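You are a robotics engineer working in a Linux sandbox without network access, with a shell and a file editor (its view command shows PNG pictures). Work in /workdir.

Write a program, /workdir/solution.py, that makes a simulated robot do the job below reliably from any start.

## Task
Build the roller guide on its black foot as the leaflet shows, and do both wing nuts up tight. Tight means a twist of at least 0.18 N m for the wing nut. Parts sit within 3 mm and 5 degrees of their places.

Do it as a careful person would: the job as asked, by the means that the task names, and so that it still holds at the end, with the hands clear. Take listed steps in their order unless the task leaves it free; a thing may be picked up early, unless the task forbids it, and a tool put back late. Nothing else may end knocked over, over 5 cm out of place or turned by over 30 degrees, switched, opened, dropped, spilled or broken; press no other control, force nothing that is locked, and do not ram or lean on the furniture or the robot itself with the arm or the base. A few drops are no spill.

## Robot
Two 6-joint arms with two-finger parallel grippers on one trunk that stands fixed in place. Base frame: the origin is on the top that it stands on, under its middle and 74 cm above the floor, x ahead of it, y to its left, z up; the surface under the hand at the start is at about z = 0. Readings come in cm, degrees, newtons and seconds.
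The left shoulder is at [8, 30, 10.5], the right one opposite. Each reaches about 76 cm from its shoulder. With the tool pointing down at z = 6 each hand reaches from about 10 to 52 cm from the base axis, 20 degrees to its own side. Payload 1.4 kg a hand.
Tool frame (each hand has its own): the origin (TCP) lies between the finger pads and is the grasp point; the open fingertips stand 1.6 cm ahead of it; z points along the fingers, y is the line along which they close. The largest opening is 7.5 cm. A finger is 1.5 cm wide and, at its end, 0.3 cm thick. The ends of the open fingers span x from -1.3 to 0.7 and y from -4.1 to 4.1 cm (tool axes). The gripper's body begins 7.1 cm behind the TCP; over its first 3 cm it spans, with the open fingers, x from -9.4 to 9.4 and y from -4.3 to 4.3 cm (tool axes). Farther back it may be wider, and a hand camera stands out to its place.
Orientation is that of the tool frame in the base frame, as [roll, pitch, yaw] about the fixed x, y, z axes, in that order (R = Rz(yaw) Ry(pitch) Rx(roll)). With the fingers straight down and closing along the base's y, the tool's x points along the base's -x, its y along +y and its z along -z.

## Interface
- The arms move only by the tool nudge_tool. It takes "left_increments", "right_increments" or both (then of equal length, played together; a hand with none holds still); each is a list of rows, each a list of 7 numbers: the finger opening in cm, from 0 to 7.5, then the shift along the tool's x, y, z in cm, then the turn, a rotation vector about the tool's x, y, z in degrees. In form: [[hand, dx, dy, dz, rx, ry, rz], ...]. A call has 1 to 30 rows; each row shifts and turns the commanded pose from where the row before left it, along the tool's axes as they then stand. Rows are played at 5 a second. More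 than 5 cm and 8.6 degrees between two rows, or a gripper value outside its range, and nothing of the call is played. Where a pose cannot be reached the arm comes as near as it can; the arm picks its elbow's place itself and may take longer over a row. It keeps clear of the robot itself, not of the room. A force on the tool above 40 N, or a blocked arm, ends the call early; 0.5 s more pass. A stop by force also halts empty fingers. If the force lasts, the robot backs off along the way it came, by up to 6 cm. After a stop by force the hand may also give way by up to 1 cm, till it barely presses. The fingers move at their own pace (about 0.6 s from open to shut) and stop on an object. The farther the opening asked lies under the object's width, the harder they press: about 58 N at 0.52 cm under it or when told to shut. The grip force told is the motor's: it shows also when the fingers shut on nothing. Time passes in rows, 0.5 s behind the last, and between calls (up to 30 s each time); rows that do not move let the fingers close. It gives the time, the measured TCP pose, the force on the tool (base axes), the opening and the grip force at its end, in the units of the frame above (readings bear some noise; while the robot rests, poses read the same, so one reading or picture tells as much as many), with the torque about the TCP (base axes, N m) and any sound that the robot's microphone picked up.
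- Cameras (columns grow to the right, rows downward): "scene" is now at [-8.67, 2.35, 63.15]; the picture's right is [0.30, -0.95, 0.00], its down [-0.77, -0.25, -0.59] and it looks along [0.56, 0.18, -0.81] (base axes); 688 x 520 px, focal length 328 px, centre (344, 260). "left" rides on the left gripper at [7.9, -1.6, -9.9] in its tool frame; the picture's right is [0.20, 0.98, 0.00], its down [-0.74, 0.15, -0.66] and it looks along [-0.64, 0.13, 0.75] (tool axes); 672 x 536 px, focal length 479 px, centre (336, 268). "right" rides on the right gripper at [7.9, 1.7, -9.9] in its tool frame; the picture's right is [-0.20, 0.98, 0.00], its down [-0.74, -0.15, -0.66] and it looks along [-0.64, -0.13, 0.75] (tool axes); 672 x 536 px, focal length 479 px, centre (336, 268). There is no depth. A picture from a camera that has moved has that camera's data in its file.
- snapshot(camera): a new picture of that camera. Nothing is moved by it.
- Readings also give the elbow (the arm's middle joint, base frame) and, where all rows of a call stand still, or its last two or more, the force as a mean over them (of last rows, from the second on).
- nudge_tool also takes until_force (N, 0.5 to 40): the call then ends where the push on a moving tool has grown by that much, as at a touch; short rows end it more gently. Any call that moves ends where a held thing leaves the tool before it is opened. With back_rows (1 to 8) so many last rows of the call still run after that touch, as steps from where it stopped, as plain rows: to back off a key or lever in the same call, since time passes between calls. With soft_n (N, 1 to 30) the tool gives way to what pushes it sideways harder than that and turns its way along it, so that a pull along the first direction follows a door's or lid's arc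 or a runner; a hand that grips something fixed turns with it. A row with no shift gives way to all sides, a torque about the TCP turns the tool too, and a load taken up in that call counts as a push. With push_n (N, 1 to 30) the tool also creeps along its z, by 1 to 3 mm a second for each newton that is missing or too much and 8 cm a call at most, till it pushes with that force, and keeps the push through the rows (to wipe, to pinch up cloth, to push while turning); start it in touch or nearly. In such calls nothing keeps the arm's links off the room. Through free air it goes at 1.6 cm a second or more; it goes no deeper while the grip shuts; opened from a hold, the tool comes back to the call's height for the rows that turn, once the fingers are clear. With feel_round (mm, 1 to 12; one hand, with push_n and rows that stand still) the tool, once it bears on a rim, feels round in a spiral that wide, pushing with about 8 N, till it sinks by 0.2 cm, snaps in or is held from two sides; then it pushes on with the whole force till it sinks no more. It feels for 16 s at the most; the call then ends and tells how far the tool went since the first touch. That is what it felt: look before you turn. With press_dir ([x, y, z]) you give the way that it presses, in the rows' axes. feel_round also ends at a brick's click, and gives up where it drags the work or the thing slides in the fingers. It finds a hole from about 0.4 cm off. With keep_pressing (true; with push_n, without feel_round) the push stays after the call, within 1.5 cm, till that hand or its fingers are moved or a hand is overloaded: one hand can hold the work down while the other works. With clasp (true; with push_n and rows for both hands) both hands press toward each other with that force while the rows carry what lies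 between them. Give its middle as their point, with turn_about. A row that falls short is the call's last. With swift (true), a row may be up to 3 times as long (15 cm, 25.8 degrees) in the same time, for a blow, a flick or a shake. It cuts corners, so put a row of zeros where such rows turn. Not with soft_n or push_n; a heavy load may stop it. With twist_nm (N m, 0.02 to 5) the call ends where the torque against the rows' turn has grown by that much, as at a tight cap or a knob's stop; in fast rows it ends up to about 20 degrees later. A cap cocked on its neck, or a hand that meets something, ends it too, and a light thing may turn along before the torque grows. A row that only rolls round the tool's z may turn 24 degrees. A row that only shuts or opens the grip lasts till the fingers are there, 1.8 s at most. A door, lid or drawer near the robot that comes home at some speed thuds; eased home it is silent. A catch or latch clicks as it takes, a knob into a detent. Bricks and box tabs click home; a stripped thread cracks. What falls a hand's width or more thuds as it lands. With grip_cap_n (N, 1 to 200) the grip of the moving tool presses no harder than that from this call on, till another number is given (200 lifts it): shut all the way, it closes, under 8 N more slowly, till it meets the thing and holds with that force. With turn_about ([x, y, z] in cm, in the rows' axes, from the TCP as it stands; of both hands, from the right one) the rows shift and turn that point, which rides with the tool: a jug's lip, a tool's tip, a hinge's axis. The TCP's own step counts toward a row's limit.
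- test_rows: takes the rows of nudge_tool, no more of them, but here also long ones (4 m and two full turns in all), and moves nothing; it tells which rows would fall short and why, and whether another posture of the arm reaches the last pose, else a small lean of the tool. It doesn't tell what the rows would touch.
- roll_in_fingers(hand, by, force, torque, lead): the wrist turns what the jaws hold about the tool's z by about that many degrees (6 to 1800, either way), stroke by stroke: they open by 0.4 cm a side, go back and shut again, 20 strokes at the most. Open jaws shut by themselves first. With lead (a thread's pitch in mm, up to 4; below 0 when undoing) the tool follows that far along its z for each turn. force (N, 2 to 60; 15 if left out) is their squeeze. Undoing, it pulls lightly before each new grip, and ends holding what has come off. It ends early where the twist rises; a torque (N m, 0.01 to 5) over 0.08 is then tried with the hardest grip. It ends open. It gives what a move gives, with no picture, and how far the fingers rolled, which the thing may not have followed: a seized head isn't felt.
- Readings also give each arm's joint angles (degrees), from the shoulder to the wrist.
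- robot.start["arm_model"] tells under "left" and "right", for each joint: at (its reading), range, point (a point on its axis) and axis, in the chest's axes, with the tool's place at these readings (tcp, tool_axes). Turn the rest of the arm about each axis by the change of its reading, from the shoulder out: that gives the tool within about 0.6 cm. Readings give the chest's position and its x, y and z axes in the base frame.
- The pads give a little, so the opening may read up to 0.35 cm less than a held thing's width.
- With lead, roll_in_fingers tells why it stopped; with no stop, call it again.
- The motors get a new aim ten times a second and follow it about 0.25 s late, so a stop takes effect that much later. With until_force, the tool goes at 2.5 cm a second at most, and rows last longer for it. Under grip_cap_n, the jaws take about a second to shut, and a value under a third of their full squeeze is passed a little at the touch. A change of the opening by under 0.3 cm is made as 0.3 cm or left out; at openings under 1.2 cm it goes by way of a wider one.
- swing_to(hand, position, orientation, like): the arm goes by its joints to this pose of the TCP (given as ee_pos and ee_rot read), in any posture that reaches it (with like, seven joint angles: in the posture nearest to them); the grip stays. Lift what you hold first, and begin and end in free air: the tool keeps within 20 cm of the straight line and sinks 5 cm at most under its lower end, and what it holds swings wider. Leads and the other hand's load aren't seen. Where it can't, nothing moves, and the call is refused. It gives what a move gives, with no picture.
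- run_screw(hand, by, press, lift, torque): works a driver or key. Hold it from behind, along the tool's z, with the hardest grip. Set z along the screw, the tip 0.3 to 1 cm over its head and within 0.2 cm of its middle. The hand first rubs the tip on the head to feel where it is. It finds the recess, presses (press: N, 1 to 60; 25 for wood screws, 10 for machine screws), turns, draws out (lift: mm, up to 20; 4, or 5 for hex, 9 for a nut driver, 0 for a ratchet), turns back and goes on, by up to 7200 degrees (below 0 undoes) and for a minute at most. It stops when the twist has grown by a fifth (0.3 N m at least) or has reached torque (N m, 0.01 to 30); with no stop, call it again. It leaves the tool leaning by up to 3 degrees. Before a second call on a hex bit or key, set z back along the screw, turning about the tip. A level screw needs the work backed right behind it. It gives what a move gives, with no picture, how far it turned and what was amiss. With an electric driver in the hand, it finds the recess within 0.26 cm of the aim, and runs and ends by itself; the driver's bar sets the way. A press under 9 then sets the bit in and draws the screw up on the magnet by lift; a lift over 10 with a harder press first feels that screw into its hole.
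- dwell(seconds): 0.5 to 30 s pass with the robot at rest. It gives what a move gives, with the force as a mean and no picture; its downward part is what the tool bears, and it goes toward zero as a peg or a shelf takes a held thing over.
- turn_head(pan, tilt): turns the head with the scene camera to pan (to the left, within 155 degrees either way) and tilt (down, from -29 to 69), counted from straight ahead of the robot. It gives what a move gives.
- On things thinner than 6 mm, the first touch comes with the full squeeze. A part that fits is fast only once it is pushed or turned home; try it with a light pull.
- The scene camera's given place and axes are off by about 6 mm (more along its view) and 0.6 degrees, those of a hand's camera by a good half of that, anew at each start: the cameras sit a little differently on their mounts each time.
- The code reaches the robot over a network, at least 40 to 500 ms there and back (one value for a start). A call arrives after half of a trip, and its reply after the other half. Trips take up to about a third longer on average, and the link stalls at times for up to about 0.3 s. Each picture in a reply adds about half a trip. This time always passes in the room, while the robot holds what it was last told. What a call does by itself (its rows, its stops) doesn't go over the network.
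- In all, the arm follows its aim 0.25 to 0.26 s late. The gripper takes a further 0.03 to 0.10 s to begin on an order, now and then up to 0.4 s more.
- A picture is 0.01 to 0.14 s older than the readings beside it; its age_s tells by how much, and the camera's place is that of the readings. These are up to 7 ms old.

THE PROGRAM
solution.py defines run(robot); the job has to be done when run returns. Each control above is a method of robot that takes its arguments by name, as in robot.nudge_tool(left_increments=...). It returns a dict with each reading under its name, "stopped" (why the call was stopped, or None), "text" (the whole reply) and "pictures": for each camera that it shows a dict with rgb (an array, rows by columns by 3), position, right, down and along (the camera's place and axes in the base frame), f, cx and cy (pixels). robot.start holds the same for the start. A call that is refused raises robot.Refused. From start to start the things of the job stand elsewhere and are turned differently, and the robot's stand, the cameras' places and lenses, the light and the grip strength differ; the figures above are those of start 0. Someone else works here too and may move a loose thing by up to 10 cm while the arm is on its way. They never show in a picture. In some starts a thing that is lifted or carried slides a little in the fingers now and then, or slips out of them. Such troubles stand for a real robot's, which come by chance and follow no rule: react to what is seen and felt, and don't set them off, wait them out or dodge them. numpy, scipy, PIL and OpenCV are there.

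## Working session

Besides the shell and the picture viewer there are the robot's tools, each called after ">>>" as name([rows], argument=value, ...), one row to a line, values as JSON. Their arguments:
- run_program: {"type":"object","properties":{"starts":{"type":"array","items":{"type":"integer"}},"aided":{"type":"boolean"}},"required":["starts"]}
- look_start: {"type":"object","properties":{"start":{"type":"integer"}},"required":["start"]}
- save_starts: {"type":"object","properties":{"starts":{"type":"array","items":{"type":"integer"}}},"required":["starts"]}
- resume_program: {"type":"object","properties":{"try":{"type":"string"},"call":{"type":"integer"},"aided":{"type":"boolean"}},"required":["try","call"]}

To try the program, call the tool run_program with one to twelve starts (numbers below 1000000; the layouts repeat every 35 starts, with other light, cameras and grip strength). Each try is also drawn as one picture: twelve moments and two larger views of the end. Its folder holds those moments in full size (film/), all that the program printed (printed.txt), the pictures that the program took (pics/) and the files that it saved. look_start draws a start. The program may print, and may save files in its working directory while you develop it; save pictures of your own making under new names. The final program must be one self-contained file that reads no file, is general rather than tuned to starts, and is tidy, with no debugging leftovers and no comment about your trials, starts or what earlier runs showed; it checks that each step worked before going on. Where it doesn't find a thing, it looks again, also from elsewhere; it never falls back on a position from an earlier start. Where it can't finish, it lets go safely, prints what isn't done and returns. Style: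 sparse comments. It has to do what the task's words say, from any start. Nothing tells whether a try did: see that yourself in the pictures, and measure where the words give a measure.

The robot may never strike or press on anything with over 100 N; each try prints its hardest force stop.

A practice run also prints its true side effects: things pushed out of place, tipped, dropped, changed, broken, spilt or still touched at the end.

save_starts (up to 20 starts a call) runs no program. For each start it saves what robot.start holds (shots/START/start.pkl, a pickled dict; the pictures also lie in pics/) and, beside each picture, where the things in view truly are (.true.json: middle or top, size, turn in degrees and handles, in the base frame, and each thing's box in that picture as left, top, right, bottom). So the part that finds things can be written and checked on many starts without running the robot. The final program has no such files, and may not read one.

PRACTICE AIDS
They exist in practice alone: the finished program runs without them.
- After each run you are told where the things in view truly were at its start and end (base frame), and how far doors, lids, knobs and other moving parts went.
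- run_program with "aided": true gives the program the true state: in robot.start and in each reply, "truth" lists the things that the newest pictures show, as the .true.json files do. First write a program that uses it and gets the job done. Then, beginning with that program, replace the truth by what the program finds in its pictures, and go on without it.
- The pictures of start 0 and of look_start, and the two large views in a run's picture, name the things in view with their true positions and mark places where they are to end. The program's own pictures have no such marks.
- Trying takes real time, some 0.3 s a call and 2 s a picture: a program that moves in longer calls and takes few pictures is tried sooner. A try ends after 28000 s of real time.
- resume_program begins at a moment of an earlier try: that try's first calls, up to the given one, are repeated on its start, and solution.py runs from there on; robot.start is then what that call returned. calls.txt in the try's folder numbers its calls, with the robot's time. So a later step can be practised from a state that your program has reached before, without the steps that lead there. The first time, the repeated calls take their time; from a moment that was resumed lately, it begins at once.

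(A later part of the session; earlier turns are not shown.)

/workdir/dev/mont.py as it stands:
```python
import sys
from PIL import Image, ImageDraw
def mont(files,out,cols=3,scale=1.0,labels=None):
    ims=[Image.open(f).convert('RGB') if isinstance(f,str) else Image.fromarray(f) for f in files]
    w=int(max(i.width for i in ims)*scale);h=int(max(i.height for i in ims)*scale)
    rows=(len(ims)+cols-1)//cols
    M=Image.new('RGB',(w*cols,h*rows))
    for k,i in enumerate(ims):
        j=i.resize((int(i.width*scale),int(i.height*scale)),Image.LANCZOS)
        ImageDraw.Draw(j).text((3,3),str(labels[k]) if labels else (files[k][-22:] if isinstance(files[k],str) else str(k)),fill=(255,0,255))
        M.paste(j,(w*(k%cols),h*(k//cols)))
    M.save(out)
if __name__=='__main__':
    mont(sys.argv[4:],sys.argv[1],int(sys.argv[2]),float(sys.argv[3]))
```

```bash
cd /workdir; wc -l dev/src/*.py dev/*.py; cat dev/src/a_base.py dev/src/b_shapes.py
```

```text
  101 dev/src/a_base.py
  147 dev/src/b_shapes.py
  298 dev/src/c_belief.py
  101 dev/src/d_arm.py
   71 dev/src/e_world.py
  718 dev/all.py
   73 dev/cal1.py
   26 dev/cal2.py
   36 dev/cal3.py
   13 dev/cal4.py
   37 dev/cal5.py
   23 dev/col.py
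   24 dev/exp2.py
   34 dev/exp3.py
   40 dev/exp4.py
   11 dev/explib.py
   35 dev/kin.py
   31 dev/lib.py
   12 dev/lst.py
   14 dev/mont.py
   19 dev/t1.py
   39 dev/vis0.py
 1903 total
"""Builds the roller guide on its foot and tightens both wing nuts.

Lengths are in cm and angles in radians. Poses are 4 x 4 matrices in the base frame. One Kalman
filter holds the arms' kinematic errors, the hand cameras' mounts and the pose of every thing; it
is fed by fitting the things' outlines to the hand cameras' pictures.
"""
import itertools

import cv2
import numpy as np
from scipy.spatial import ConvexHull
from scipy.spatial.transform import Rotation

DEG = np.pi / 180
X, Y, Z = np.eye(3)


class Setback(Exception):
    """A step did not work and may be tried again."""


# ---------------------------------------------------------------- poses

def turn(vector):
    vector = np.asarray(vector, float)
    return Rotation.from_rotvec(vector.reshape(-1, 3)).as_matrix().reshape(vector.shape + (3,))


def turn_vector(R):
    return Rotation.from_matrix(R.reshape(-1, 3, 3)).as_rotvec().reshape(R.shape[:-1])


def frame(place=(0, 0, 0), R=np.eye(3)):
    place = np.asarray(place, float)
    T = np.zeros(np.broadcast_shapes(place.shape[:-1], R.shape[:-2]) + (4, 4))
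    T[..., :3, :3], T[..., :3, 3], T[..., 3, 3] = R, place, 1
    return T


def hinge(axis, angle):
    """Pose that turns about coordinate axis 0, 1 or 2."""
    i, j = (axis + 1) % 3, (axis + 2) % 3
    T = np.zeros(np.shape(angle) + (4, 4)) + np.eye(4)
    T[..., i, i] = T[..., j, j] = np.cos(angle)
    T[..., j, i], T[..., i, j] = np.sin(angle), -np.sin(angle)
    return T


def inverse(T):
    R = np.swapaxes(T[..., :3, :3], -1, -2)
    return frame(-(R @ T[..., :3, 3:])[..., 0], R)


def small(d):
    """Pose of a six-vector: shift, then rotation vector."""
    return frame(d[..., :3], turn(d[..., 3:]))


def gap(A, B):
    """The six-vector d with A = B @ small(d)."""
    D = inverse(B) @ A
    return np.concatenate([D[..., :3, 3], turn_vector(D[..., :3, :3])], -1)


def apply(T, points):
    return points @ np.swapaxes(T[..., :3, :3], -1, -2) + T[..., None, :3, 3]


def standing(x, y, z=0.0, yaw=0.0):
    return frame((x, y, z)) @ hinge(2, yaw)


def raised(T, height):
    return frame(np.multiply.outer(height, Z)) @ T


def heading(T):
    return np.arctan2(T[..., 1, 0], T[..., 0, 0])


def lean(T):
    return np.arccos(np.clip(T[..., 2, 2], -1, 1))


def pointing(yaw, pitch):
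    """Tool orientation with level jaws, the fingers swung from straight down toward yaw."""
    return hinge(2, yaw) @ hinge(1, np.pi - np.asarray(pitch))


def wrap(angle, period=2 * np.pi):
    return (angle + period / 2) % period - period / 2


def norm(v):
    return np.linalg.norm(v, axis=-1)


def unit(v):
    return v / np.maximum(norm(v), 1e-9)[..., None]


# ---------------------------------------------------------------- shapes

class Solid:
    """A convex solid."""

    def __init__(self, *corners):
        self.corners = np.vstack(corners).astype(float)
        self.hull = ConvexHull(self.corners)
        self.planes = np.unique(self.hull.equations.round(5), axis=0)

    def distance(self, points):
        return (points @ self.planes[:, :3].T + self.planes[:, 3]).max(-1)

    def hides(self, points, eye, grow=-0.04):
        """Whether the solid lies between the eye and each point."""
        at_eye = self.planes[:, :3] @ eye + self.planes[:, 3] - grow
        rate = (points - eye) @ self.planes[:, :3].T
        crossing = -at_eye / np.where(np.abs(rate) < 1e-9, 1e-9, rate)
        enter = np.where(rate < 0, crossing, 0).max(1)
        return enter < np.where(rate >= 0, crossing, 1).min(1).clip(max=1)

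    def edges(self):
        """Each edge as its two ends and the normals of its two faces."""
        hull = self.hull
        for face, others in enumerate(hull.neighbors):
            for k, other in enumerate(others):
                normals = hull.equations[[face, other], :3]
                if other > face and normals[0] @ normals[1] < 0.9999:
                    yield (*self.corners[np.delete(hull.simplices[face], k)], *normals)

    def skin(self, spacing):
        """Points spread over the surface."""
        points = []
        for a, b, c in self.corners[self.hull.simplices]:
            n = int(max(norm(b - a), norm(c - a), norm(c - b)) / spacing * 1.5) + 1
            u, v = np.array([(i, j) for i in range(n + 1) for j in range(n + 1 - i)]).T / n
            points.append(a + np.outer(u, b - a) + np.outer(v, c - a))
        points = np.vstack(points)
        return points[np.unique((points / spacing).round(), axis=0, return_index=True)[1]]


def circle(radius, z, x=0.0, y=0.0, sides=32):
    a = np.arange(sides) * 2 * np.pi / sides
    return np.c_[x + radius * np.cos(a), y + radius * np.sin(a), np.full(sides, z)]


def rod(radius, low, high, x=0.0, y=0.0, chamfer=0.0, sides=32):
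    rings = [(radius, low + chamfer), (radius, high - chamfer)]
    if chamfer:
        rings += [(radius - chamfer, low), (radius - chamfer, high)]
    return Solid(*(circle(r, z, x, y, sides) for r, z in rings))


def slab(length, width, low, high, corner=0.3):
    ring = circle(corner, 0, sides=16) @ turn(np.pi / 16 * Z) / np.cos(np.pi / 16)
    ring += np.sign(ring) * (length / 2 - corner, width / 2 - corner, 0)
    return Solid(ring + low * Z, ring + high * Z)


def box(xs, ys, zs):
    return Solid(list(itertools.product(xs, ys, zs)))


class Shape:
    """Convex solids plus the rims of holes, each rim as (circle, 1 if it faces up else -1)."""

    def __init__(self, solids, rims=(), step=0.25, spacing=0.4):
        self.solids = solids
        self.corners = np.vstack([s.corners for s in solids])
        self.middle = (self.corners.min(0) + self.corners.max(0)) / 2
        self.radius = norm(self.corners - self.middle).max()
        self.skin = np.vstack([s.skin(spacing) for s in solids])
        pieces = [(*edge, 0) for s in solids for edge in s.edges()]
        for ring, side in rims:
            pieces += [(a, b, side * Z, unit(np.cross(b - a, Z)), 1)
                       for a, b in zip(ring, np.roll(ring, -1, 0))]
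        rows = []
        for a, b, n, m, rim in pieces:
            count = int(norm(b - a) / step) + 1
            rows += [np.r_[a + (b - a) * (i + 0.5) / count, (b - a) / count, n, m, rim]
                     for i in range(count)]
        rows = np.array(rows)
        self.points, self.spans, self.left, self.right = np.split(rows[:, :12], 4, 1)
        self.rim = rows[:, 12] > 0
        self.sharp = ((self.left * self.right).sum(1) < 0.5) & ~self.rim

    def outline(self, eye):
        """The edges seen from an eye: points, spans, outward directions and how plain they are."""
        sight = unit(eye - self.points)
        left, right = (sight * self.left).sum(1), (sight * self.right).sum(1)
        border = (left * right < 0) & ~self.rim
        shown = border | (self.sharp & (left > 0) & (right > 0)) | (self.rim & (left > 0.2))
        for solid in self.solids:
            shown[shown] = ~solid.hides(self.points[shown], eye)
        outward = np.where(self.rim[:, None], -self.right, self.left + self.right)
        plain = np.where(border | self.rim, 1.0, 0.4)
        return self.points[shown], self.spans[shown], outward[shown], plain[shown]


def tube(radius, height, bore, chamfer=0.0):
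    return Shape([rod(radius, 0, height, chamfer=chamfer, sides=40)],
                 [(circle(bore, height), 1), (circle(bore, 0), -1)])


def wing(side):
    profile = [(0.5, 0.1), (0.5, 0.95), (1.15, 1.7), (1.5, 1.7), (1.6, 1.3), (0.9, 0.3)]
    return Solid([(side * x, y, z) for x, z in profile for y in (-0.15, 0.15)])


FOOT_TOP, STUD_TOP = 1.6, 6.7
SOCKETS, STUDS = (-3.6, 0.0, 3.6), (-6.3, 6.3)
STAND_HOLES, BOARD_PEGS = (-4.5, 0.0, 4.5), (-5.0, 0.0, 5.0)

SHAPES = {
    "foot": Shape(
        [slab(18, 8, 0, FOOT_TOP, 0.5)]
        + [rod(0.3, FOOT_TOP - 0.2, STUD_TOP, x, chamfer=0.05, sides=20) for x in STUDS],
        [(circle(r, FOOT_TOP, x, sides=24), 1) for x in SOCKETS for r in (0.44, 0.75)]
        + [(circle(0.35, FOOT_TOP, x, y, 12), 1) for x in (-7.9, 7.9) for y in (-2.9, 2.9)], 0.4),
    "axle": Shape([rod(0.4, 0, 5.4, chamfer=0.1)]),
    "washer": tube(1.2, 0.3, 0.43),
    "bush": tube(0.7, 2.8, 0.43, 0.05),
    "roller": tube(1.6, 2.6, 0.73),
    "spacer": tube(0.65, 3.2, 0.33),
    "rail": Shape(
        [slab(14.8, 3.8, 0, 0.3), slab(14.4, 3.0, 0.1, 1.2, 0.6)],
        [(circle(0.45, 1.2, x, sides=20), 1) for x in SOCKETS]
        + [(circle(0.35, 1.2, x, sides=20), 1) for x in STUDS], 0.4),
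    "nut": Shape([Solid(circle(0.7, 0), circle(0.55, 0.9)), wing(1), wing(-1)],
                 [(circle(0.3, 0.9, sides=20), 1)], 0.15, 0.3),
    "stand": Shape([slab(13.5, 4, 0, 2.2)], step=0.5, spacing=0.7),
    "board": Shape([slab(15, 12, 0, 0.8)], step=0.5, spacing=0.7),
    "tray": Shape([slab(9, 4, 0, 0.8)], step=0.5, spacing=0.7),
}


def finger(side, sections):
    """A finger from its sections: z, the span in x, and the span in y outward from the pad."""
    return Solid([(x, side * y, z) for z, xs, ys in sections for x in xs for y in ys])


FINGERTIP = [(1.6, (0.1, 0.6), (0.0, 0.25)), (-0.3, (-1.3, 0.7), (0.05, 0.6))]
FINGER_ROOT = [FINGERTIP[1], (-4.5, (-5.2, 1.0), (0.2, 2.6)), (-7.1, (-6.0, 1.0), (0.2, 3.0))]
TIPS = {side: Shape([finger(side, FINGERTIP)], step=0.1) for side in (-1, 1)}
ROOTS = {side: finger(side, FINGER_ROOT) for side in (-1, 1)}
```

```bash
cd /workdir; cat dev/src/c_belief.py
```

```text
# ---------------------------------------------------------------- estimation

class Belief:
    """Mean and covariance of all that is estimated."""

    def __init__(self):
        self.mean, self.cov = np.zeros(0), np.zeros((0, 0))

    def add(self, sigmas):
        n = len(self.mean)
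        self.mean = np.pad(self.mean, (0, len(sigmas)))
        self.cov = np.pad(self.cov, (0, len(sigmas)))
        part = slice(n, len(self.mean))
        self.loosen(part, sigmas)
        return part

    def loosen(self, part, sigmas):
        self.cov[part, part] += np.diag(np.square(sigmas))

    def fade(self, part, kept, sigmas):
        """Keep a share of a part and make up the rest with fresh noise."""
        kept = np.ones(len(sigmas)) * kept
        self.mean[part] *= kept
        self.cov[part] *= kept[:, None]
        self.cov[:, part] *= kept
        self.loosen(part, np.sqrt(1 - kept ** 2) * sigmas)

    def linearised(self, pose_of):
        """A pose that depends on the state, and its derivative."""
        n = len(self.mean)
        poses = pose_of(self.mean + np.vstack([np.zeros(n), 1e-5 * np.eye(n)]))
        return poses[0], gap(poses[1:], poses[0]).T / 1e-5

    def spread(self, pose_of):
        pose, H = self.linearised(pose_of)
        return pose, H @ self.cov @ H.T

    def update(self, pose_of, fit):
        prior = self.mean
        for _ in range(3):
            pose, H = self.linearised(pose_of)
            PH = self.cov @ H.T
            gain = PH @ np.linalg.inv(np.eye(6) + fit.information @ H @ PH)
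            miss = H @ (self.mean - prior) - gap(pose, fit.pose)
            self.mean = prior + gain @ (fit.pull + fit.information @ miss)
        self.cov = self.cov - gain @ fit.information @ PH.T
        self.cov = (self.cov + self.cov.T) / 2

    def redefine(self, part, pose_of):
        """Let a part stand for the error of another pose; gives that pose."""
        pose, H = self.linearised(pose_of)
        G = np.eye(len(self.mean))
        G[part] = H
        self.cov = G @ self.cov @ G.T
        self.mean[part] = 0
        return pose


class Body:
    """A thing with its pose: in the base frame, or in the tool's while an arm holds it."""

    def __init__(self, belief, kind, pose, sigmas):
        self.belief, self.kind, self.shape = belief, kind, SHAPES[kind]
        self.part = belief.add(sigmas)
        self.origin, self.holder = pose, None
        self.seat = None

    def local(self, state=None):
        state = self.belief.mean if state is None else state
        return self.origin @ small(state[..., self.part])

    @property
    def pose(self):
        return self.holder.tool() @ self.local() if self.holder else self.local()

    @property
    def place(self):
        return self.pose[:3, 3]

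    def reset(self, pose, sigmas):
        self.origin, self.holder = pose, None
        self.belief.fade(self.part, 0, np.asarray(sigmas, float))

    def loosen(self, sigmas):
        self.belief.loosen(self.part, sigmas)


def slack(across, up=0.01, tilt=0.1, yaw=0.0):
    """Uncertainty of a standing thing, with the angles in degrees."""
    return np.array([across, across, up, tilt * DEG, tilt * DEG, yaw * DEG])


# ---------------------------------------------------------------- pictures

SEARCH_TOLERANCES = (7.0, 3.5, 1.8)


def sample(image, pixels):
    flat = np.asarray(pixels, np.float32).reshape(len(pixels), -1, 2)
    values = cv2.remap(image, flat, None, cv2.INTER_LINEAR, borderMode=cv2.BORDER_REPLICATE)
    return values.reshape(pixels.shape[:-1] + image.shape[2:])


class Picture:
    def __init__(self, data):
        axes = np.array([data["right"], data["down"], data["along"]]).T
        self.pose = frame(data["position"], turn(turn_vector(axes)))
        self.focal, self.centre = data["f"], np.array([data["cx"], data["cy"]]) - 0.5
        self.rgb = np.asarray(data["rgb"], np.float32)[..., :3]
        self.size = np.array(self.rgb.shape[1::-1])
        smooth = cv2.GaussianBlur(self.rgb, (0, 0), 0.8)
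        self.slopes = [cv2.Sobel(smooth, -1, dx, 1 - dx, ksize=1, scale=0.5) for dx in (1, 0)]
        level = cv2.GaussianBlur(smooth.mean(2), (0, 0), 3)
        self.faint = 1.0 + 0.008 * level
        log = np.log(smooth + 6)
        self.colour = np.dstack([log[..., 0] - log[..., 1], log[..., 2] - log[..., 1], log[..., 1]])
        self.wood = self.wood_colour()
        self.edge_maps = {}

    def wood_colour(self):
        """Log colour (red and blue over green, and green) of the table in this light."""
        pixels = np.mgrid[:self.size[0]:4, :self.size[1]:4].reshape(2, -1).T
        colours = self.colour[pixels[:, 1], pixels[:, 0]]
        red, blue, light = colours.T
        woody = (red - blue > 0.1) & (red < 0.22) & (blue > -0.3) & (light > 4.3)
        near = norm(self.on_plane(pixels, 0) - (25, 0, 0)) < 40
        for chosen in (woody & near, woody):
            if chosen.sum() > 300:
                return np.median(colours[chosen], 0)
        return np.array([0.08, -0.15, 5.1])

    def tint(self, name):
        """How well each pixel has a colour, from 0 to 1."""
        red, blue, light = np.moveaxis(self.colour - self.wood, -1, 0)
        margins = {"orange": lambda: np.minimum(red - 0.19, -blue - 0.05),
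                   "gold": lambda: np.minimum(-blue - 0.13, 0.27 - red),
                   "blue": lambda: blue - red - 0.5,
                   "black": lambda: np.minimum(0.5 - blue + red, np.minimum(-light - 0.3, blue) / 2),
                   "grey": lambda: np.minimum(0.55 - blue + red, np.minimum(0.16 - red, blue + 0.18))}
        return np.clip(0.5 + 10 * margins[name](), 0, 1).astype(np.float32)

    def edge_map(self, tolerance):
        """Nearness to an edge, for eight directions of its normal."""
        if tolerance not in self.edge_maps:
            gx, gy = self.slopes
            xx, yy, xy = (gx * gx).sum(2), (gy * gy).sum(2), (gx * gy).sum(2)
            strength = np.sqrt(np.hypot(xx - yy, 2 * xy)) / self.faint
            angle = np.arctan2(2 * xy, xx - yy) / 2
            u, v = np.meshgrid(*map(np.arange, self.size))
            here, step = np.dstack([u, v]), np.dstack([np.cos(angle), np.sin(angle)])
            crest = (strength > 1.2) & (strength >= np.maximum(sample(strength, here + step),
                                                               sample(strength, here - step)))
            maps = []
            for k in range(8):
                edges = crest & (np.abs(wrap(angle - k * np.pi / 8, np.pi)) < 0.3)
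                maps.append(cv2.distanceTransform((~edges).astype(np.uint8), cv2.DIST_L2, 3))
            for t in SEARCH_TOLERANCES:
                near = np.exp(-np.square(np.minimum(maps, 50) / t))
                self.edge_maps[t] = near - 0.5 * near.mean(0)
        return self.edge_maps[tolerance]

    def on_plane(self, pixels, height):
        """Where rays meet a level plane, going by the camera's given pose."""
        rays = self.rays(pixels) @ self.pose[:3, :3].T
        return self.pose[:3, 3] + rays * (height - self.pose[2, 3]) / np.minimum(rays[..., 2:], -0.01)

    def project(self, points):
        """Pixels of points in the camera's frame."""
        return self.centre + self.focal * points[..., :2] / np.maximum(points[..., 2:], 0.5)

    def rays(self, pixels):
        flat = (np.asarray(pixels) - self.centre) / self.focal
        return np.concatenate([flat, np.ones_like(flat[..., :1])], -1)

    def inside(self, pixels, margin=3):
        return np.all((pixels > margin) & (pixels < self.size - 1 - margin), -1)

    def contrast(self, pixels, normals):
        """Strength of an edge across each normal, 1 being just noticeable."""
        gx, gy = (sample(slope, pixels) for slope in self.slopes)
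        nx, ny = normals[..., :1], normals[..., 1:]
        across, along = norm(gx * nx + gy * ny), norm(gy * nx - gx * ny)
        return np.maximum(across - 0.8 * along, 0) / sample(self.faint, pixels)

    def find_edges(self, pixels, normals, reach):
        """Distance along each normal to the likeliest edge, and its strength."""
        steps = np.arange(-reach - 1, reach + 1.01, 0.5)
        lines = pixels[:, None] + normals[:, None] * steps[:, None]
        side = normals[:, None, ::-1] * (1, -1)
        strength = sum(self.contrast(lines + k * side, normals[:, None]) for k in (-1, 0, 1)) / 3
        a, b, c = strength[:, :-2], strength[:, 1:-1], strength[:, 2:]
        merit = np.sqrt(b) * np.exp(-(steps[1:-1] / reach) ** 2) * (b > a) * (b >= c)
        best = np.arange(len(pixels)), merit.argmax(1)
        a, b, c = a[best], b[best], c[best]
        distance = steps[1:-1][best[1]] + 0.25 * (a - c) / np.minimum(a - 2 * b + c, -1e-6)
        return distance.clip(-reach - 1, reach + 1), b * (merit[best] > 0)


class Outline:
    """What the camera can see of a shape at a pose in the camera's frame."""

    def __init__(self, picture, shape, pose, screens):
        self.picture = picture
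        points, spans, outward, plain = shape.outline(inverse(pose)[:3, 3])
        seen = apply(pose, points)
        pixels = picture.project(seen)
        along = picture.project(apply(pose, points + 0.01 * spans)) - pixels
        weights = 100 * norm(along) * plain
        shown = picture.inside(pixels) & (seen[:, 2] > 2)
        for solid, to_solid in screens:
            shown[shown] = ~solid.hides(apply(to_solid, seen[shown]), to_solid[:3, 3], 0.03)
        self.share = weights[shown].sum() / max(weights.sum(), 1e-9)
        normals = unit(along)[:, ::-1] * (1, -1)
        out = picture.project(apply(pose, points + 0.01 * outward)) - pixels
        normals *= np.where((normals * out).sum(1) < 0, -1, 1)[:, None]
        self.points, self.spans, self.pixels = points[shown], spans[shown], pixels[shown]
        self.normals, self.weights = normals[shown], weights[shown]
        self.length = self.weights.sum()

    def offsets(self, poses):
        moved = self.picture.project(apply(poses, self.points)) - self.pixels
        return (moved * self.normals).sum(-1)

    def agreement(self):
        distance, strength = self.picture.find_edges(self.pixels, self.normals, 2.0)
        hit = np.exp(-(distance / 1.6) ** 2) * np.clip(strength - 0.3, 0, 1)
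        return hit @ self.weights / self.length


def search(picture, shape, expected, cov, tint, rng, count=4000):
    """The likeliest poses, with their merits, among those that a covariance allows."""
    outline = Outline(picture, shape, expected, [])
    if outline.length < 30:
        return []
    chosen = np.searchsorted(np.cumsum(outline.weights), (np.arange(64) + 0.5) / 64 * outline.length)
    points, spans = outline.points[chosen], outline.spans[chosen]
    inner = shape.skin[rng.integers(len(shape.skin), size=16)]
    values, vectors = np.linalg.eigh(cov)
    root = vectors * np.sqrt(values.clip(0))
    J = outline.offsets(expected @ small(1e-3 * root.T)).T[chosen] / 1e-3
    _, motions, basis = np.linalg.svd(J / 8, full_matrices=False)
    root = root @ basis.T
    tries = 1.4 * rng.standard_normal((count, 6)) * (motions > 1)
    for tolerance in SEARCH_TOLERANCES:
        poses = expected @ small(tries @ root.T)
        pixels = picture.project(apply(poses, points))
        along = picture.project(apply(poses, points + spans)) - pixels
        bins = np.round(np.arctan2(along[..., 0], -along[..., 1]) / np.pi * 8).astype(int) % 8
        u, v = np.moveaxis(pixels.round().clip(0, picture.size - 1).astype(int), -1, 0)
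        edges = np.where(picture.inside(pixels), picture.edge_map(tolerance)[bins, v, u], 0.2).mean(1)
        colour = sample(tint, picture.project(apply(poses, inner))).mean(1)
        merits = edges * (0.3 + np.minimum(colour, 0.7)) - 0.004 * (tries ** 2).sum(1)
        order = np.argsort(-merits)
        best = []
        while len(order) and len(best) < 16:
            best.append(order[0])
            order = order[norm((tries[order] - tries[order[0]]) * motions) > tolerance]
        jitter = np.minimum(0.6 * tolerance / (motions + 1e-6), 0.7) * (motions > 0.5)
        tries = np.repeat(tries[best], count // 64, 0)
        tries += jitter * rng.standard_normal(tries.shape)
    return [(merits[i], poses[i]) for i in best[:3]]


class Fit:
    """A shape's pose in the camera's frame, drawn from a guess toward the picture's edges."""

    def __init__(self, picture, shape, expected, cov, screens, guess=None, reaches=(5, 3, 2)):
        shift = np.zeros(6) if guess is None else gap(guess, expected)
        self.pose, self.score, self.length, self.surprise = expected, 0.0, 0.0, 0.0
        steps = small(1e-4 * np.eye(6))
        for reach in reaches:
            pose = expected @ small(shift)
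            outline = Outline(picture, shape, pose, screens)
            if outline.length < 30:
                return
            distance, strength = picture.find_edges(outline.pixels, outline.normals, reach)
            trust = outline.weights * np.clip(strength / 2 - 0.25, 0, 1)
            trust *= min(1 / 6, 120 / outline.length) / max(0.7, reach / 4) ** 2
            # A seventh unknown lets the whole outline swell, as blur and glare make it do.
            J = np.c_[outline.offsets(pose @ steps).T / 1e-4, np.ones(len(trust))]
            wanted = distance + J[:, :6] @ shift
            wide = np.diag(np.full(7, 0.3 ** 2))
            wide[:6, :6] = cov
            answer = np.r_[shift, 0]
            for scale in (reach / 1.5, reach / 2.5, reach / 3.5):
                weights = trust / (1 + ((wanted - J @ answer) / scale) ** 2)
                info = J.T @ (J * weights[:, None])
                answer = wide @ np.linalg.solve(np.eye(7) + info @ wide, J.T @ (weights * wanted))
            shift = answer[:6]
        self.pose = expected @ small(shift)
        self.information = info[:6, :6] - np.outer(info[6, :6], info[6, :6]) / (info[6, 6] + 0.3 ** -2)
        self.pull = J[:, :6].T @ (weights * (wanted - J @ answer))
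        self.surprise = np.sqrt(max(shift @ self.pull, 0))
        outline = Outline(picture, shape, self.pose, screens)
        self.length, self.share = outline.length, outline.share
        self.score = outline.agreement() if outline.length >= 30 else 0.0
```

```bash
cd /workdir; cat dev/src/d_arm.py dev/src/e_world.py dev/lib.py dev/t1.py
```

```text
# ---------------------------------------------------------------- arms

JOINT_AXES = (2, 1, 1, 1, 0, 2)
FRICTION_LAG = np.array([0.3, 0.62, 0.65, 0.62, 0.58, 0.42]) * DEG
BACKLASH = np.array([0.07, 0.04, 0.04, 0.06, 0.06, 0.08]) * DEG
MOUNT_ERROR = np.array([0.25, 0.25, 0.4, 0.35 * DEG, 0.35 * DEG, 0.35 * DEG])


def link_errors():
    sigmas = np.tile([0.03, 0.03, 0.03, 0.1 * DEG, 0.1 * DEG, 0.1 * DEG], (6, 1))
    sigmas[0] = 1.0, 1.0, 0.7, 0.4 * DEG, 0.4 * DEG, 0
    sigmas[range(6), np.add(JOINT_AXES, 3)] = np.array([1.0, 1.0, 1.5, 3.0, 1.5, 4.0]) * DEG
    return sigmas.ravel()


class Kinematics:
    """One arm, its joints counted from the upright stretched posture, and its estimated errors."""

    def __init__(self, start, name, belief):
        self.name, self.belief = name, belief
        model = start["arm_model"][name]
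        used = [i for i, axis in enumerate(model["axis"]) if any(axis)]
        chest = np.array(start["chest position"])
        points, axes = np.array(model["point"])[used] + chest, np.array(model["axis"])[used]
        tool = frame(model["tcp"] + chest, turn(turn_vector(np.array(model["tool_axes"]).T)))
        points[4] = points[5] = points[4] + axes[4] * ((points[5] - points[4]) @ axes[4])
        self.base = points[0]
        shoulder = points[1] - points[0]
        lengths = norm(np.diff(points, axis=0))[1:]
        self.links = np.array([self.base, (norm(shoulder[:2]), 0, shoulder[2]), *np.outer(lengths, Z),
                               -apply(inverse(tool), points[4:5])[0]])
        now = self.joints(tool)
        signs = np.sign([T[:3, k] @ axis for T, k, axis in zip(self.chain(now), JOINT_AXES, axes)])
        ends = (np.array(model["range"])[used].T - np.array(model["at"])[used]) * DEG * signs + now
        self.low, self.high = ends.min(0), ends.max(0)
        self.errors = belief.add(link_errors())
        self.sag = belief.add(np.array([0.3, 0.4, 0.3, 0.3]) * DEG)
        self.lash = belief.add(BACKLASH)
        self.mount = belief.add(MOUNT_ERROR)
        self.nominal_mount = inverse(self.read_pose(start)) @ Picture(start["pictures"][name]).pose

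    def read_pose(self, reply):
        turned = Rotation.from_euler("xyz", reply[self.name + "_ee_rot"], degrees=True)
        return frame(reply[self.name + "_ee_pos"], turned.as_matrix())

    def chain(self, q, errors=None):
        """Poses of the six joints and of the tool."""
        poses, T = [], np.eye(4)
        for i, axis in enumerate(JOINT_AXES):
            T = T @ frame(self.links[i])
            if errors is not None:
                T = T @ errors[..., i, :, :]
            T = T @ hinge(axis, q[..., i])
            poses.append(T)
        return poses + [T @ frame(self.links[6])]

    def nominal(self, q):
        return self.chain(q)[-1]

    def true(self, q, state=None):
        state = self.belief.mean if state is None else state
        upper, fore, wrist = np.moveaxis(np.cumsum(q[..., 1:4], -1), -1, 0)
        loads = np.stack([np.sin(upper) + np.sin(fore), np.sin(fore) + 0.3 * np.sin(wrist),
                          np.sin(wrist) * np.cos(q[..., 4]), np.cos(wrist) * np.sin(q[..., 4])], -1)
        bent = np.pad(state[..., self.sag] * loads, [(0, 0)] * (max(q.ndim, state.ndim) - 1) + [(1, 1)])
        errors = small(state[..., self.errors].reshape(state.shape[:-1] + (6, 6)))
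        return self.chain(q + bent + state[..., self.lash], errors)[-1]

    def camera_mount(self, state=None):
        state = self.belief.mean if state is None else state
        return self.nominal_mount @ small(state[..., self.mount])

    def joints(self, T):
        """Joint angles for a nominal tool pose; the elbow is straight where it is out of reach."""
        R = T[..., :3, :3]
        wrist = T[..., :3, 3] - R @ self.links[6] - self.base
        azimuth = np.arctan2(wrist[..., 1], wrist[..., 0])
        M = hinge(2, -azimuth)[..., :3, :3] @ R
        slope = np.arctan2(M[..., 0, 2], M[..., 2, 2]) % (2 * np.pi)
        a, b, c = self.links[2:5, 2]
        out = norm(wrist[..., :2]) - self.links[1, 0] - c * np.sin(slope)
        up = wrist[..., 2] - self.links[1, 2] - c * np.cos(slope)
        elbow = np.arccos(np.clip((out ** 2 + up ** 2 - a * a - b * b) / (2 * a * b), -1, 1))
        shoulder = np.arctan2(out, up) - np.arctan2(b * np.sin(elbow), a + b * np.cos(elbow))
        return np.stack([azimuth, shoulder, elbow, slope - shoulder - elbow,
                         np.arcsin(np.clip(-M[..., 1, 2], -1, 1)),
                         np.arctan2(M[..., 1, 0], M[..., 1, 1])], -1)

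    def reach(self, T, rounds=3):
        """Joint readings at which the tool truly has this pose."""
        q = self.joints(T)
        for _ in range(rounds):
            q = self.joints(T @ inverse(self.true(q)) @ self.nominal(q))
        return q

    def room(self, q):
        """Angle left to the nearest end of a joint's range, a stretched elbow counting as one."""
        low = np.maximum(self.low, np.where(np.arange(6) == 2, 10 * DEG, -np.inf))
        return np.minimum(q - low, self.high - q).min(-1)


# ---------------------------------------------------------------- seeing

TINTS = {"foot": "black", "axle": "grey", "washer": "gold", "bush": "orange", "roller": "orange",
         "spacer": "grey", "rail": "grey", "nut": "grey", "stand": "blue", "board": "blue", "tray": "blue"}
PLATE = box((-9.6, 1.0), (-6.8, 6.8), (-9.3, -6.6))


class View(Picture):
    """A hand camera's picture, with the arm's posture."""

    def __init__(self, data, arm, opening):
        super().__init__(data)
        self.arm, self.opening = arm, opening
        self.q = arm.joints(self.pose @ inverse(arm.nominal_mount))

    def camera(self, state=None):
        return self.arm.true(self.q, state) @ self.arm.camera_mount(state)

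    def relative(self, body):
        """The body's pose in the camera's frame, as a function of the state."""
        if body.holder:
            return lambda state: inverse(self.arm.camera_mount(state)) @ body.local(state)
        return lambda state: inverse(self.camera(state)) @ body.local(state)

    def jaw(self, side, state=None):
        return inverse(self.arm.camera_mount(state)) @ frame(side * self.opening / 2 * Y)

    def screens(self, body, bodies):
        """The solids that may hide a body, each with the camera's pose in its frame."""
        screens = [(PLATE, self.arm.camera_mount())]
        for side in (-1, 1):
            screens += [(solid, inverse(self.jaw(side))) for solid in (TIPS[side].solids[0], ROOTS[side])]
        state = self.arm.belief.mean
        middle = apply(self.relative(body)(state), body.shape.middle[None])[0]
        to_camera = inverse(self.camera())
        for other in bodies:
            if other is not body and other.holder in (None, self.arm):
                pose = self.relative(other)(state) if other.holder else to_camera @ other.local()
                centre = apply(pose, other.shape.middle[None])[0]
                nearest = middle * np.clip(centre @ middle / (middle @ middle), 0, 1)
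                if norm(centre - nearest) < body.shape.radius + other.shape.radius:
                    screens += [(solid, inverse(pose)) for solid in other.shape.solids]
        return screens

    def measure(self, body, bodies):
        """The best fit of a body around its expected pose."""
        expected, cov = body.belief.spread(self.relative(body))
        screens = self.screens(body, bodies)
        outline = Outline(self, body.shape, expected, [])
        guesses = [expected]
        if outline.length > 30:
            J = outline.offsets(expected @ small(1e-4 * np.eye(6))).T / 1e-4
            if np.average(((J @ cov) * J).sum(1), weights=outline.weights) > 2.0 ** 2:
                guesses += self.candidates(body, expected, cov)
        fits = [Fit(self, body.shape, expected, cov, screens, guess) for guess in guesses]
        return max(fits, key=lambda fit: fit.score * min(1, fit.length / 150) - 0.004 * fit.surprise ** 2)

    def candidates(self, body, expected, cov):
        rng, tint = np.random.default_rng(0), self.tint(TINTS[body.kind])
        yaws, count = [0.0], 4000
        if cov[5, 5] > (25 * DEG) ** 2:
            yaws, count = np.arange(-90, 90, 15) * DEG, 1500
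            narrow = np.diag([1, 1, 1, 1, 1, 6 * DEG / np.sqrt(cov[5, 5])])
            cov = narrow @ cov @ narrow
        found = []
        for yaw in yaws:
            back = np.kron(np.eye(2), turn(-yaw * Z))
            found += search(self, body.shape, expected @ hinge(2, yaw), back @ cov @ back.T, tint, rng, count)
        return [pose for _, pose in sorted(found, key=lambda entry: -entry[0])[:4]]


import glob,sys,pickle,json
sys.path.insert(0,'/workdir/dev')
from mont import mont
from PIL import Image
exec(compile(''.join(open(f).read() for f in sorted(glob.glob('/workdir/dev/src/*.py'))),'/workdir/dev/all.py','exec'))
open('/workdir/dev/all.py','w').write(''.join(open(f).read() for f in sorted(glob.glob('/workdir/dev/src/*.py'))))
np.set_printoptions(precision=3,suppress=True,linewidth=200)
def rgb(f): return np.array(Image.open(f).convert('RGB'))
def start(s): return pickle.load(open(f'/workdir/shots/{s}/start.pkl','rb'))
def loadrun(run):
    L=pickle.load(open(run+'/log.pkl','rb')); fs=sorted(f for f in glob.glob(run+'/pics/*.png') if '/000_' not in f)
    for h,p in L[0]['pictures'].items(): p['rgb']=rgb(f'{run}/pics/000_{h}.png')
    out=[];last=None;k=0
    for d in L[1:]:
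        if d['pictures']:
            (h,pd),=d['pictures'].items(); out.append(dict(pd,file=fs[k],hand=h,rd=last));k+=1
        else:last=d
    return L,out
def pic(d): return Picture(dict(d,rgb=rgb(d['file'])))
def draw(picture,items,S=3,box=None,gamma=1):
    im=(255*(picture.rgb/255)**gamma).astype(np.uint8)
    px=[(Outline(picture,sh,T,sc).pixels) for sh,T,sc in items]
    if box is None:
        a=np.vstack(px); c=(a.min(0)+a.max(0))/2; r=(a.max(0)-a.min(0)).max()/2+12; box=np.r_[c-r,c+r]
    x0,y0,x1,y1=np.array(box).astype(int)
    im=np.pad(im,((400,400),(400,400),(0,0)))[y0+400:y1+400,x0+400:x1+400]
    if S>20:S=S/(x1-x0)
    im=cv2.resize(im,None,fx=S,fy=S,interpolation=cv2.INTER_CUBIC)
    for k,p in enumerate(px):
        for u in p: cv2.circle(im,tuple((((u-[x0,y0]+.5)*S-.5)*16).astype(int)),14,[(255,0,0),(0,255,0),(0,255,255)][k%3],-1,cv2.LINE_AA,4)
    return im
from lib import *
import time
def calibrate(s,run,foot,verbose=False,n=99):
    st=start(s);B=Belief();A={h:Kinematics(st,h,B) for h in('left','right')}
    F=Body(B,'foot',standing(*foot),slack(.3,.01,.05,1.5))
    L,P=loadrun(run);cnt={}
    for d in P:
        if d['hand']=='scene':continue
        cnt[d['hand']]=cnt.get(d['hand'],0)+1
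        if cnt[d['hand']]>n:continue
        K=A[d['hand']];B.fade(K.lash,0,BACKLASH);t=time.time()
        v=View(dict(d,rgb=rgb(d['file'])),K,7.5);f=v.measure(F,[F])
        if verbose:print(d['file'][-13:],'score %.2f len %d surprise %.1f t %.2f'%(f.score,f.length,f.surprise,time.time()-t))
        if f.score>.5:B.update(v.relative(F),f)
    return B,A,F
if __name__=='__main__':
    B,A,F=calibrate(9,'runs/005_start9',(27.7,2.5,0,144*DEG),True,7)
    B,A,F=calibrate(29,'runs/005_start29',(30.4,6.2,0,-157*DEG))
    pickle.dump((B.mean,B.cov),open('dev/b29.pkl','wb'))
```

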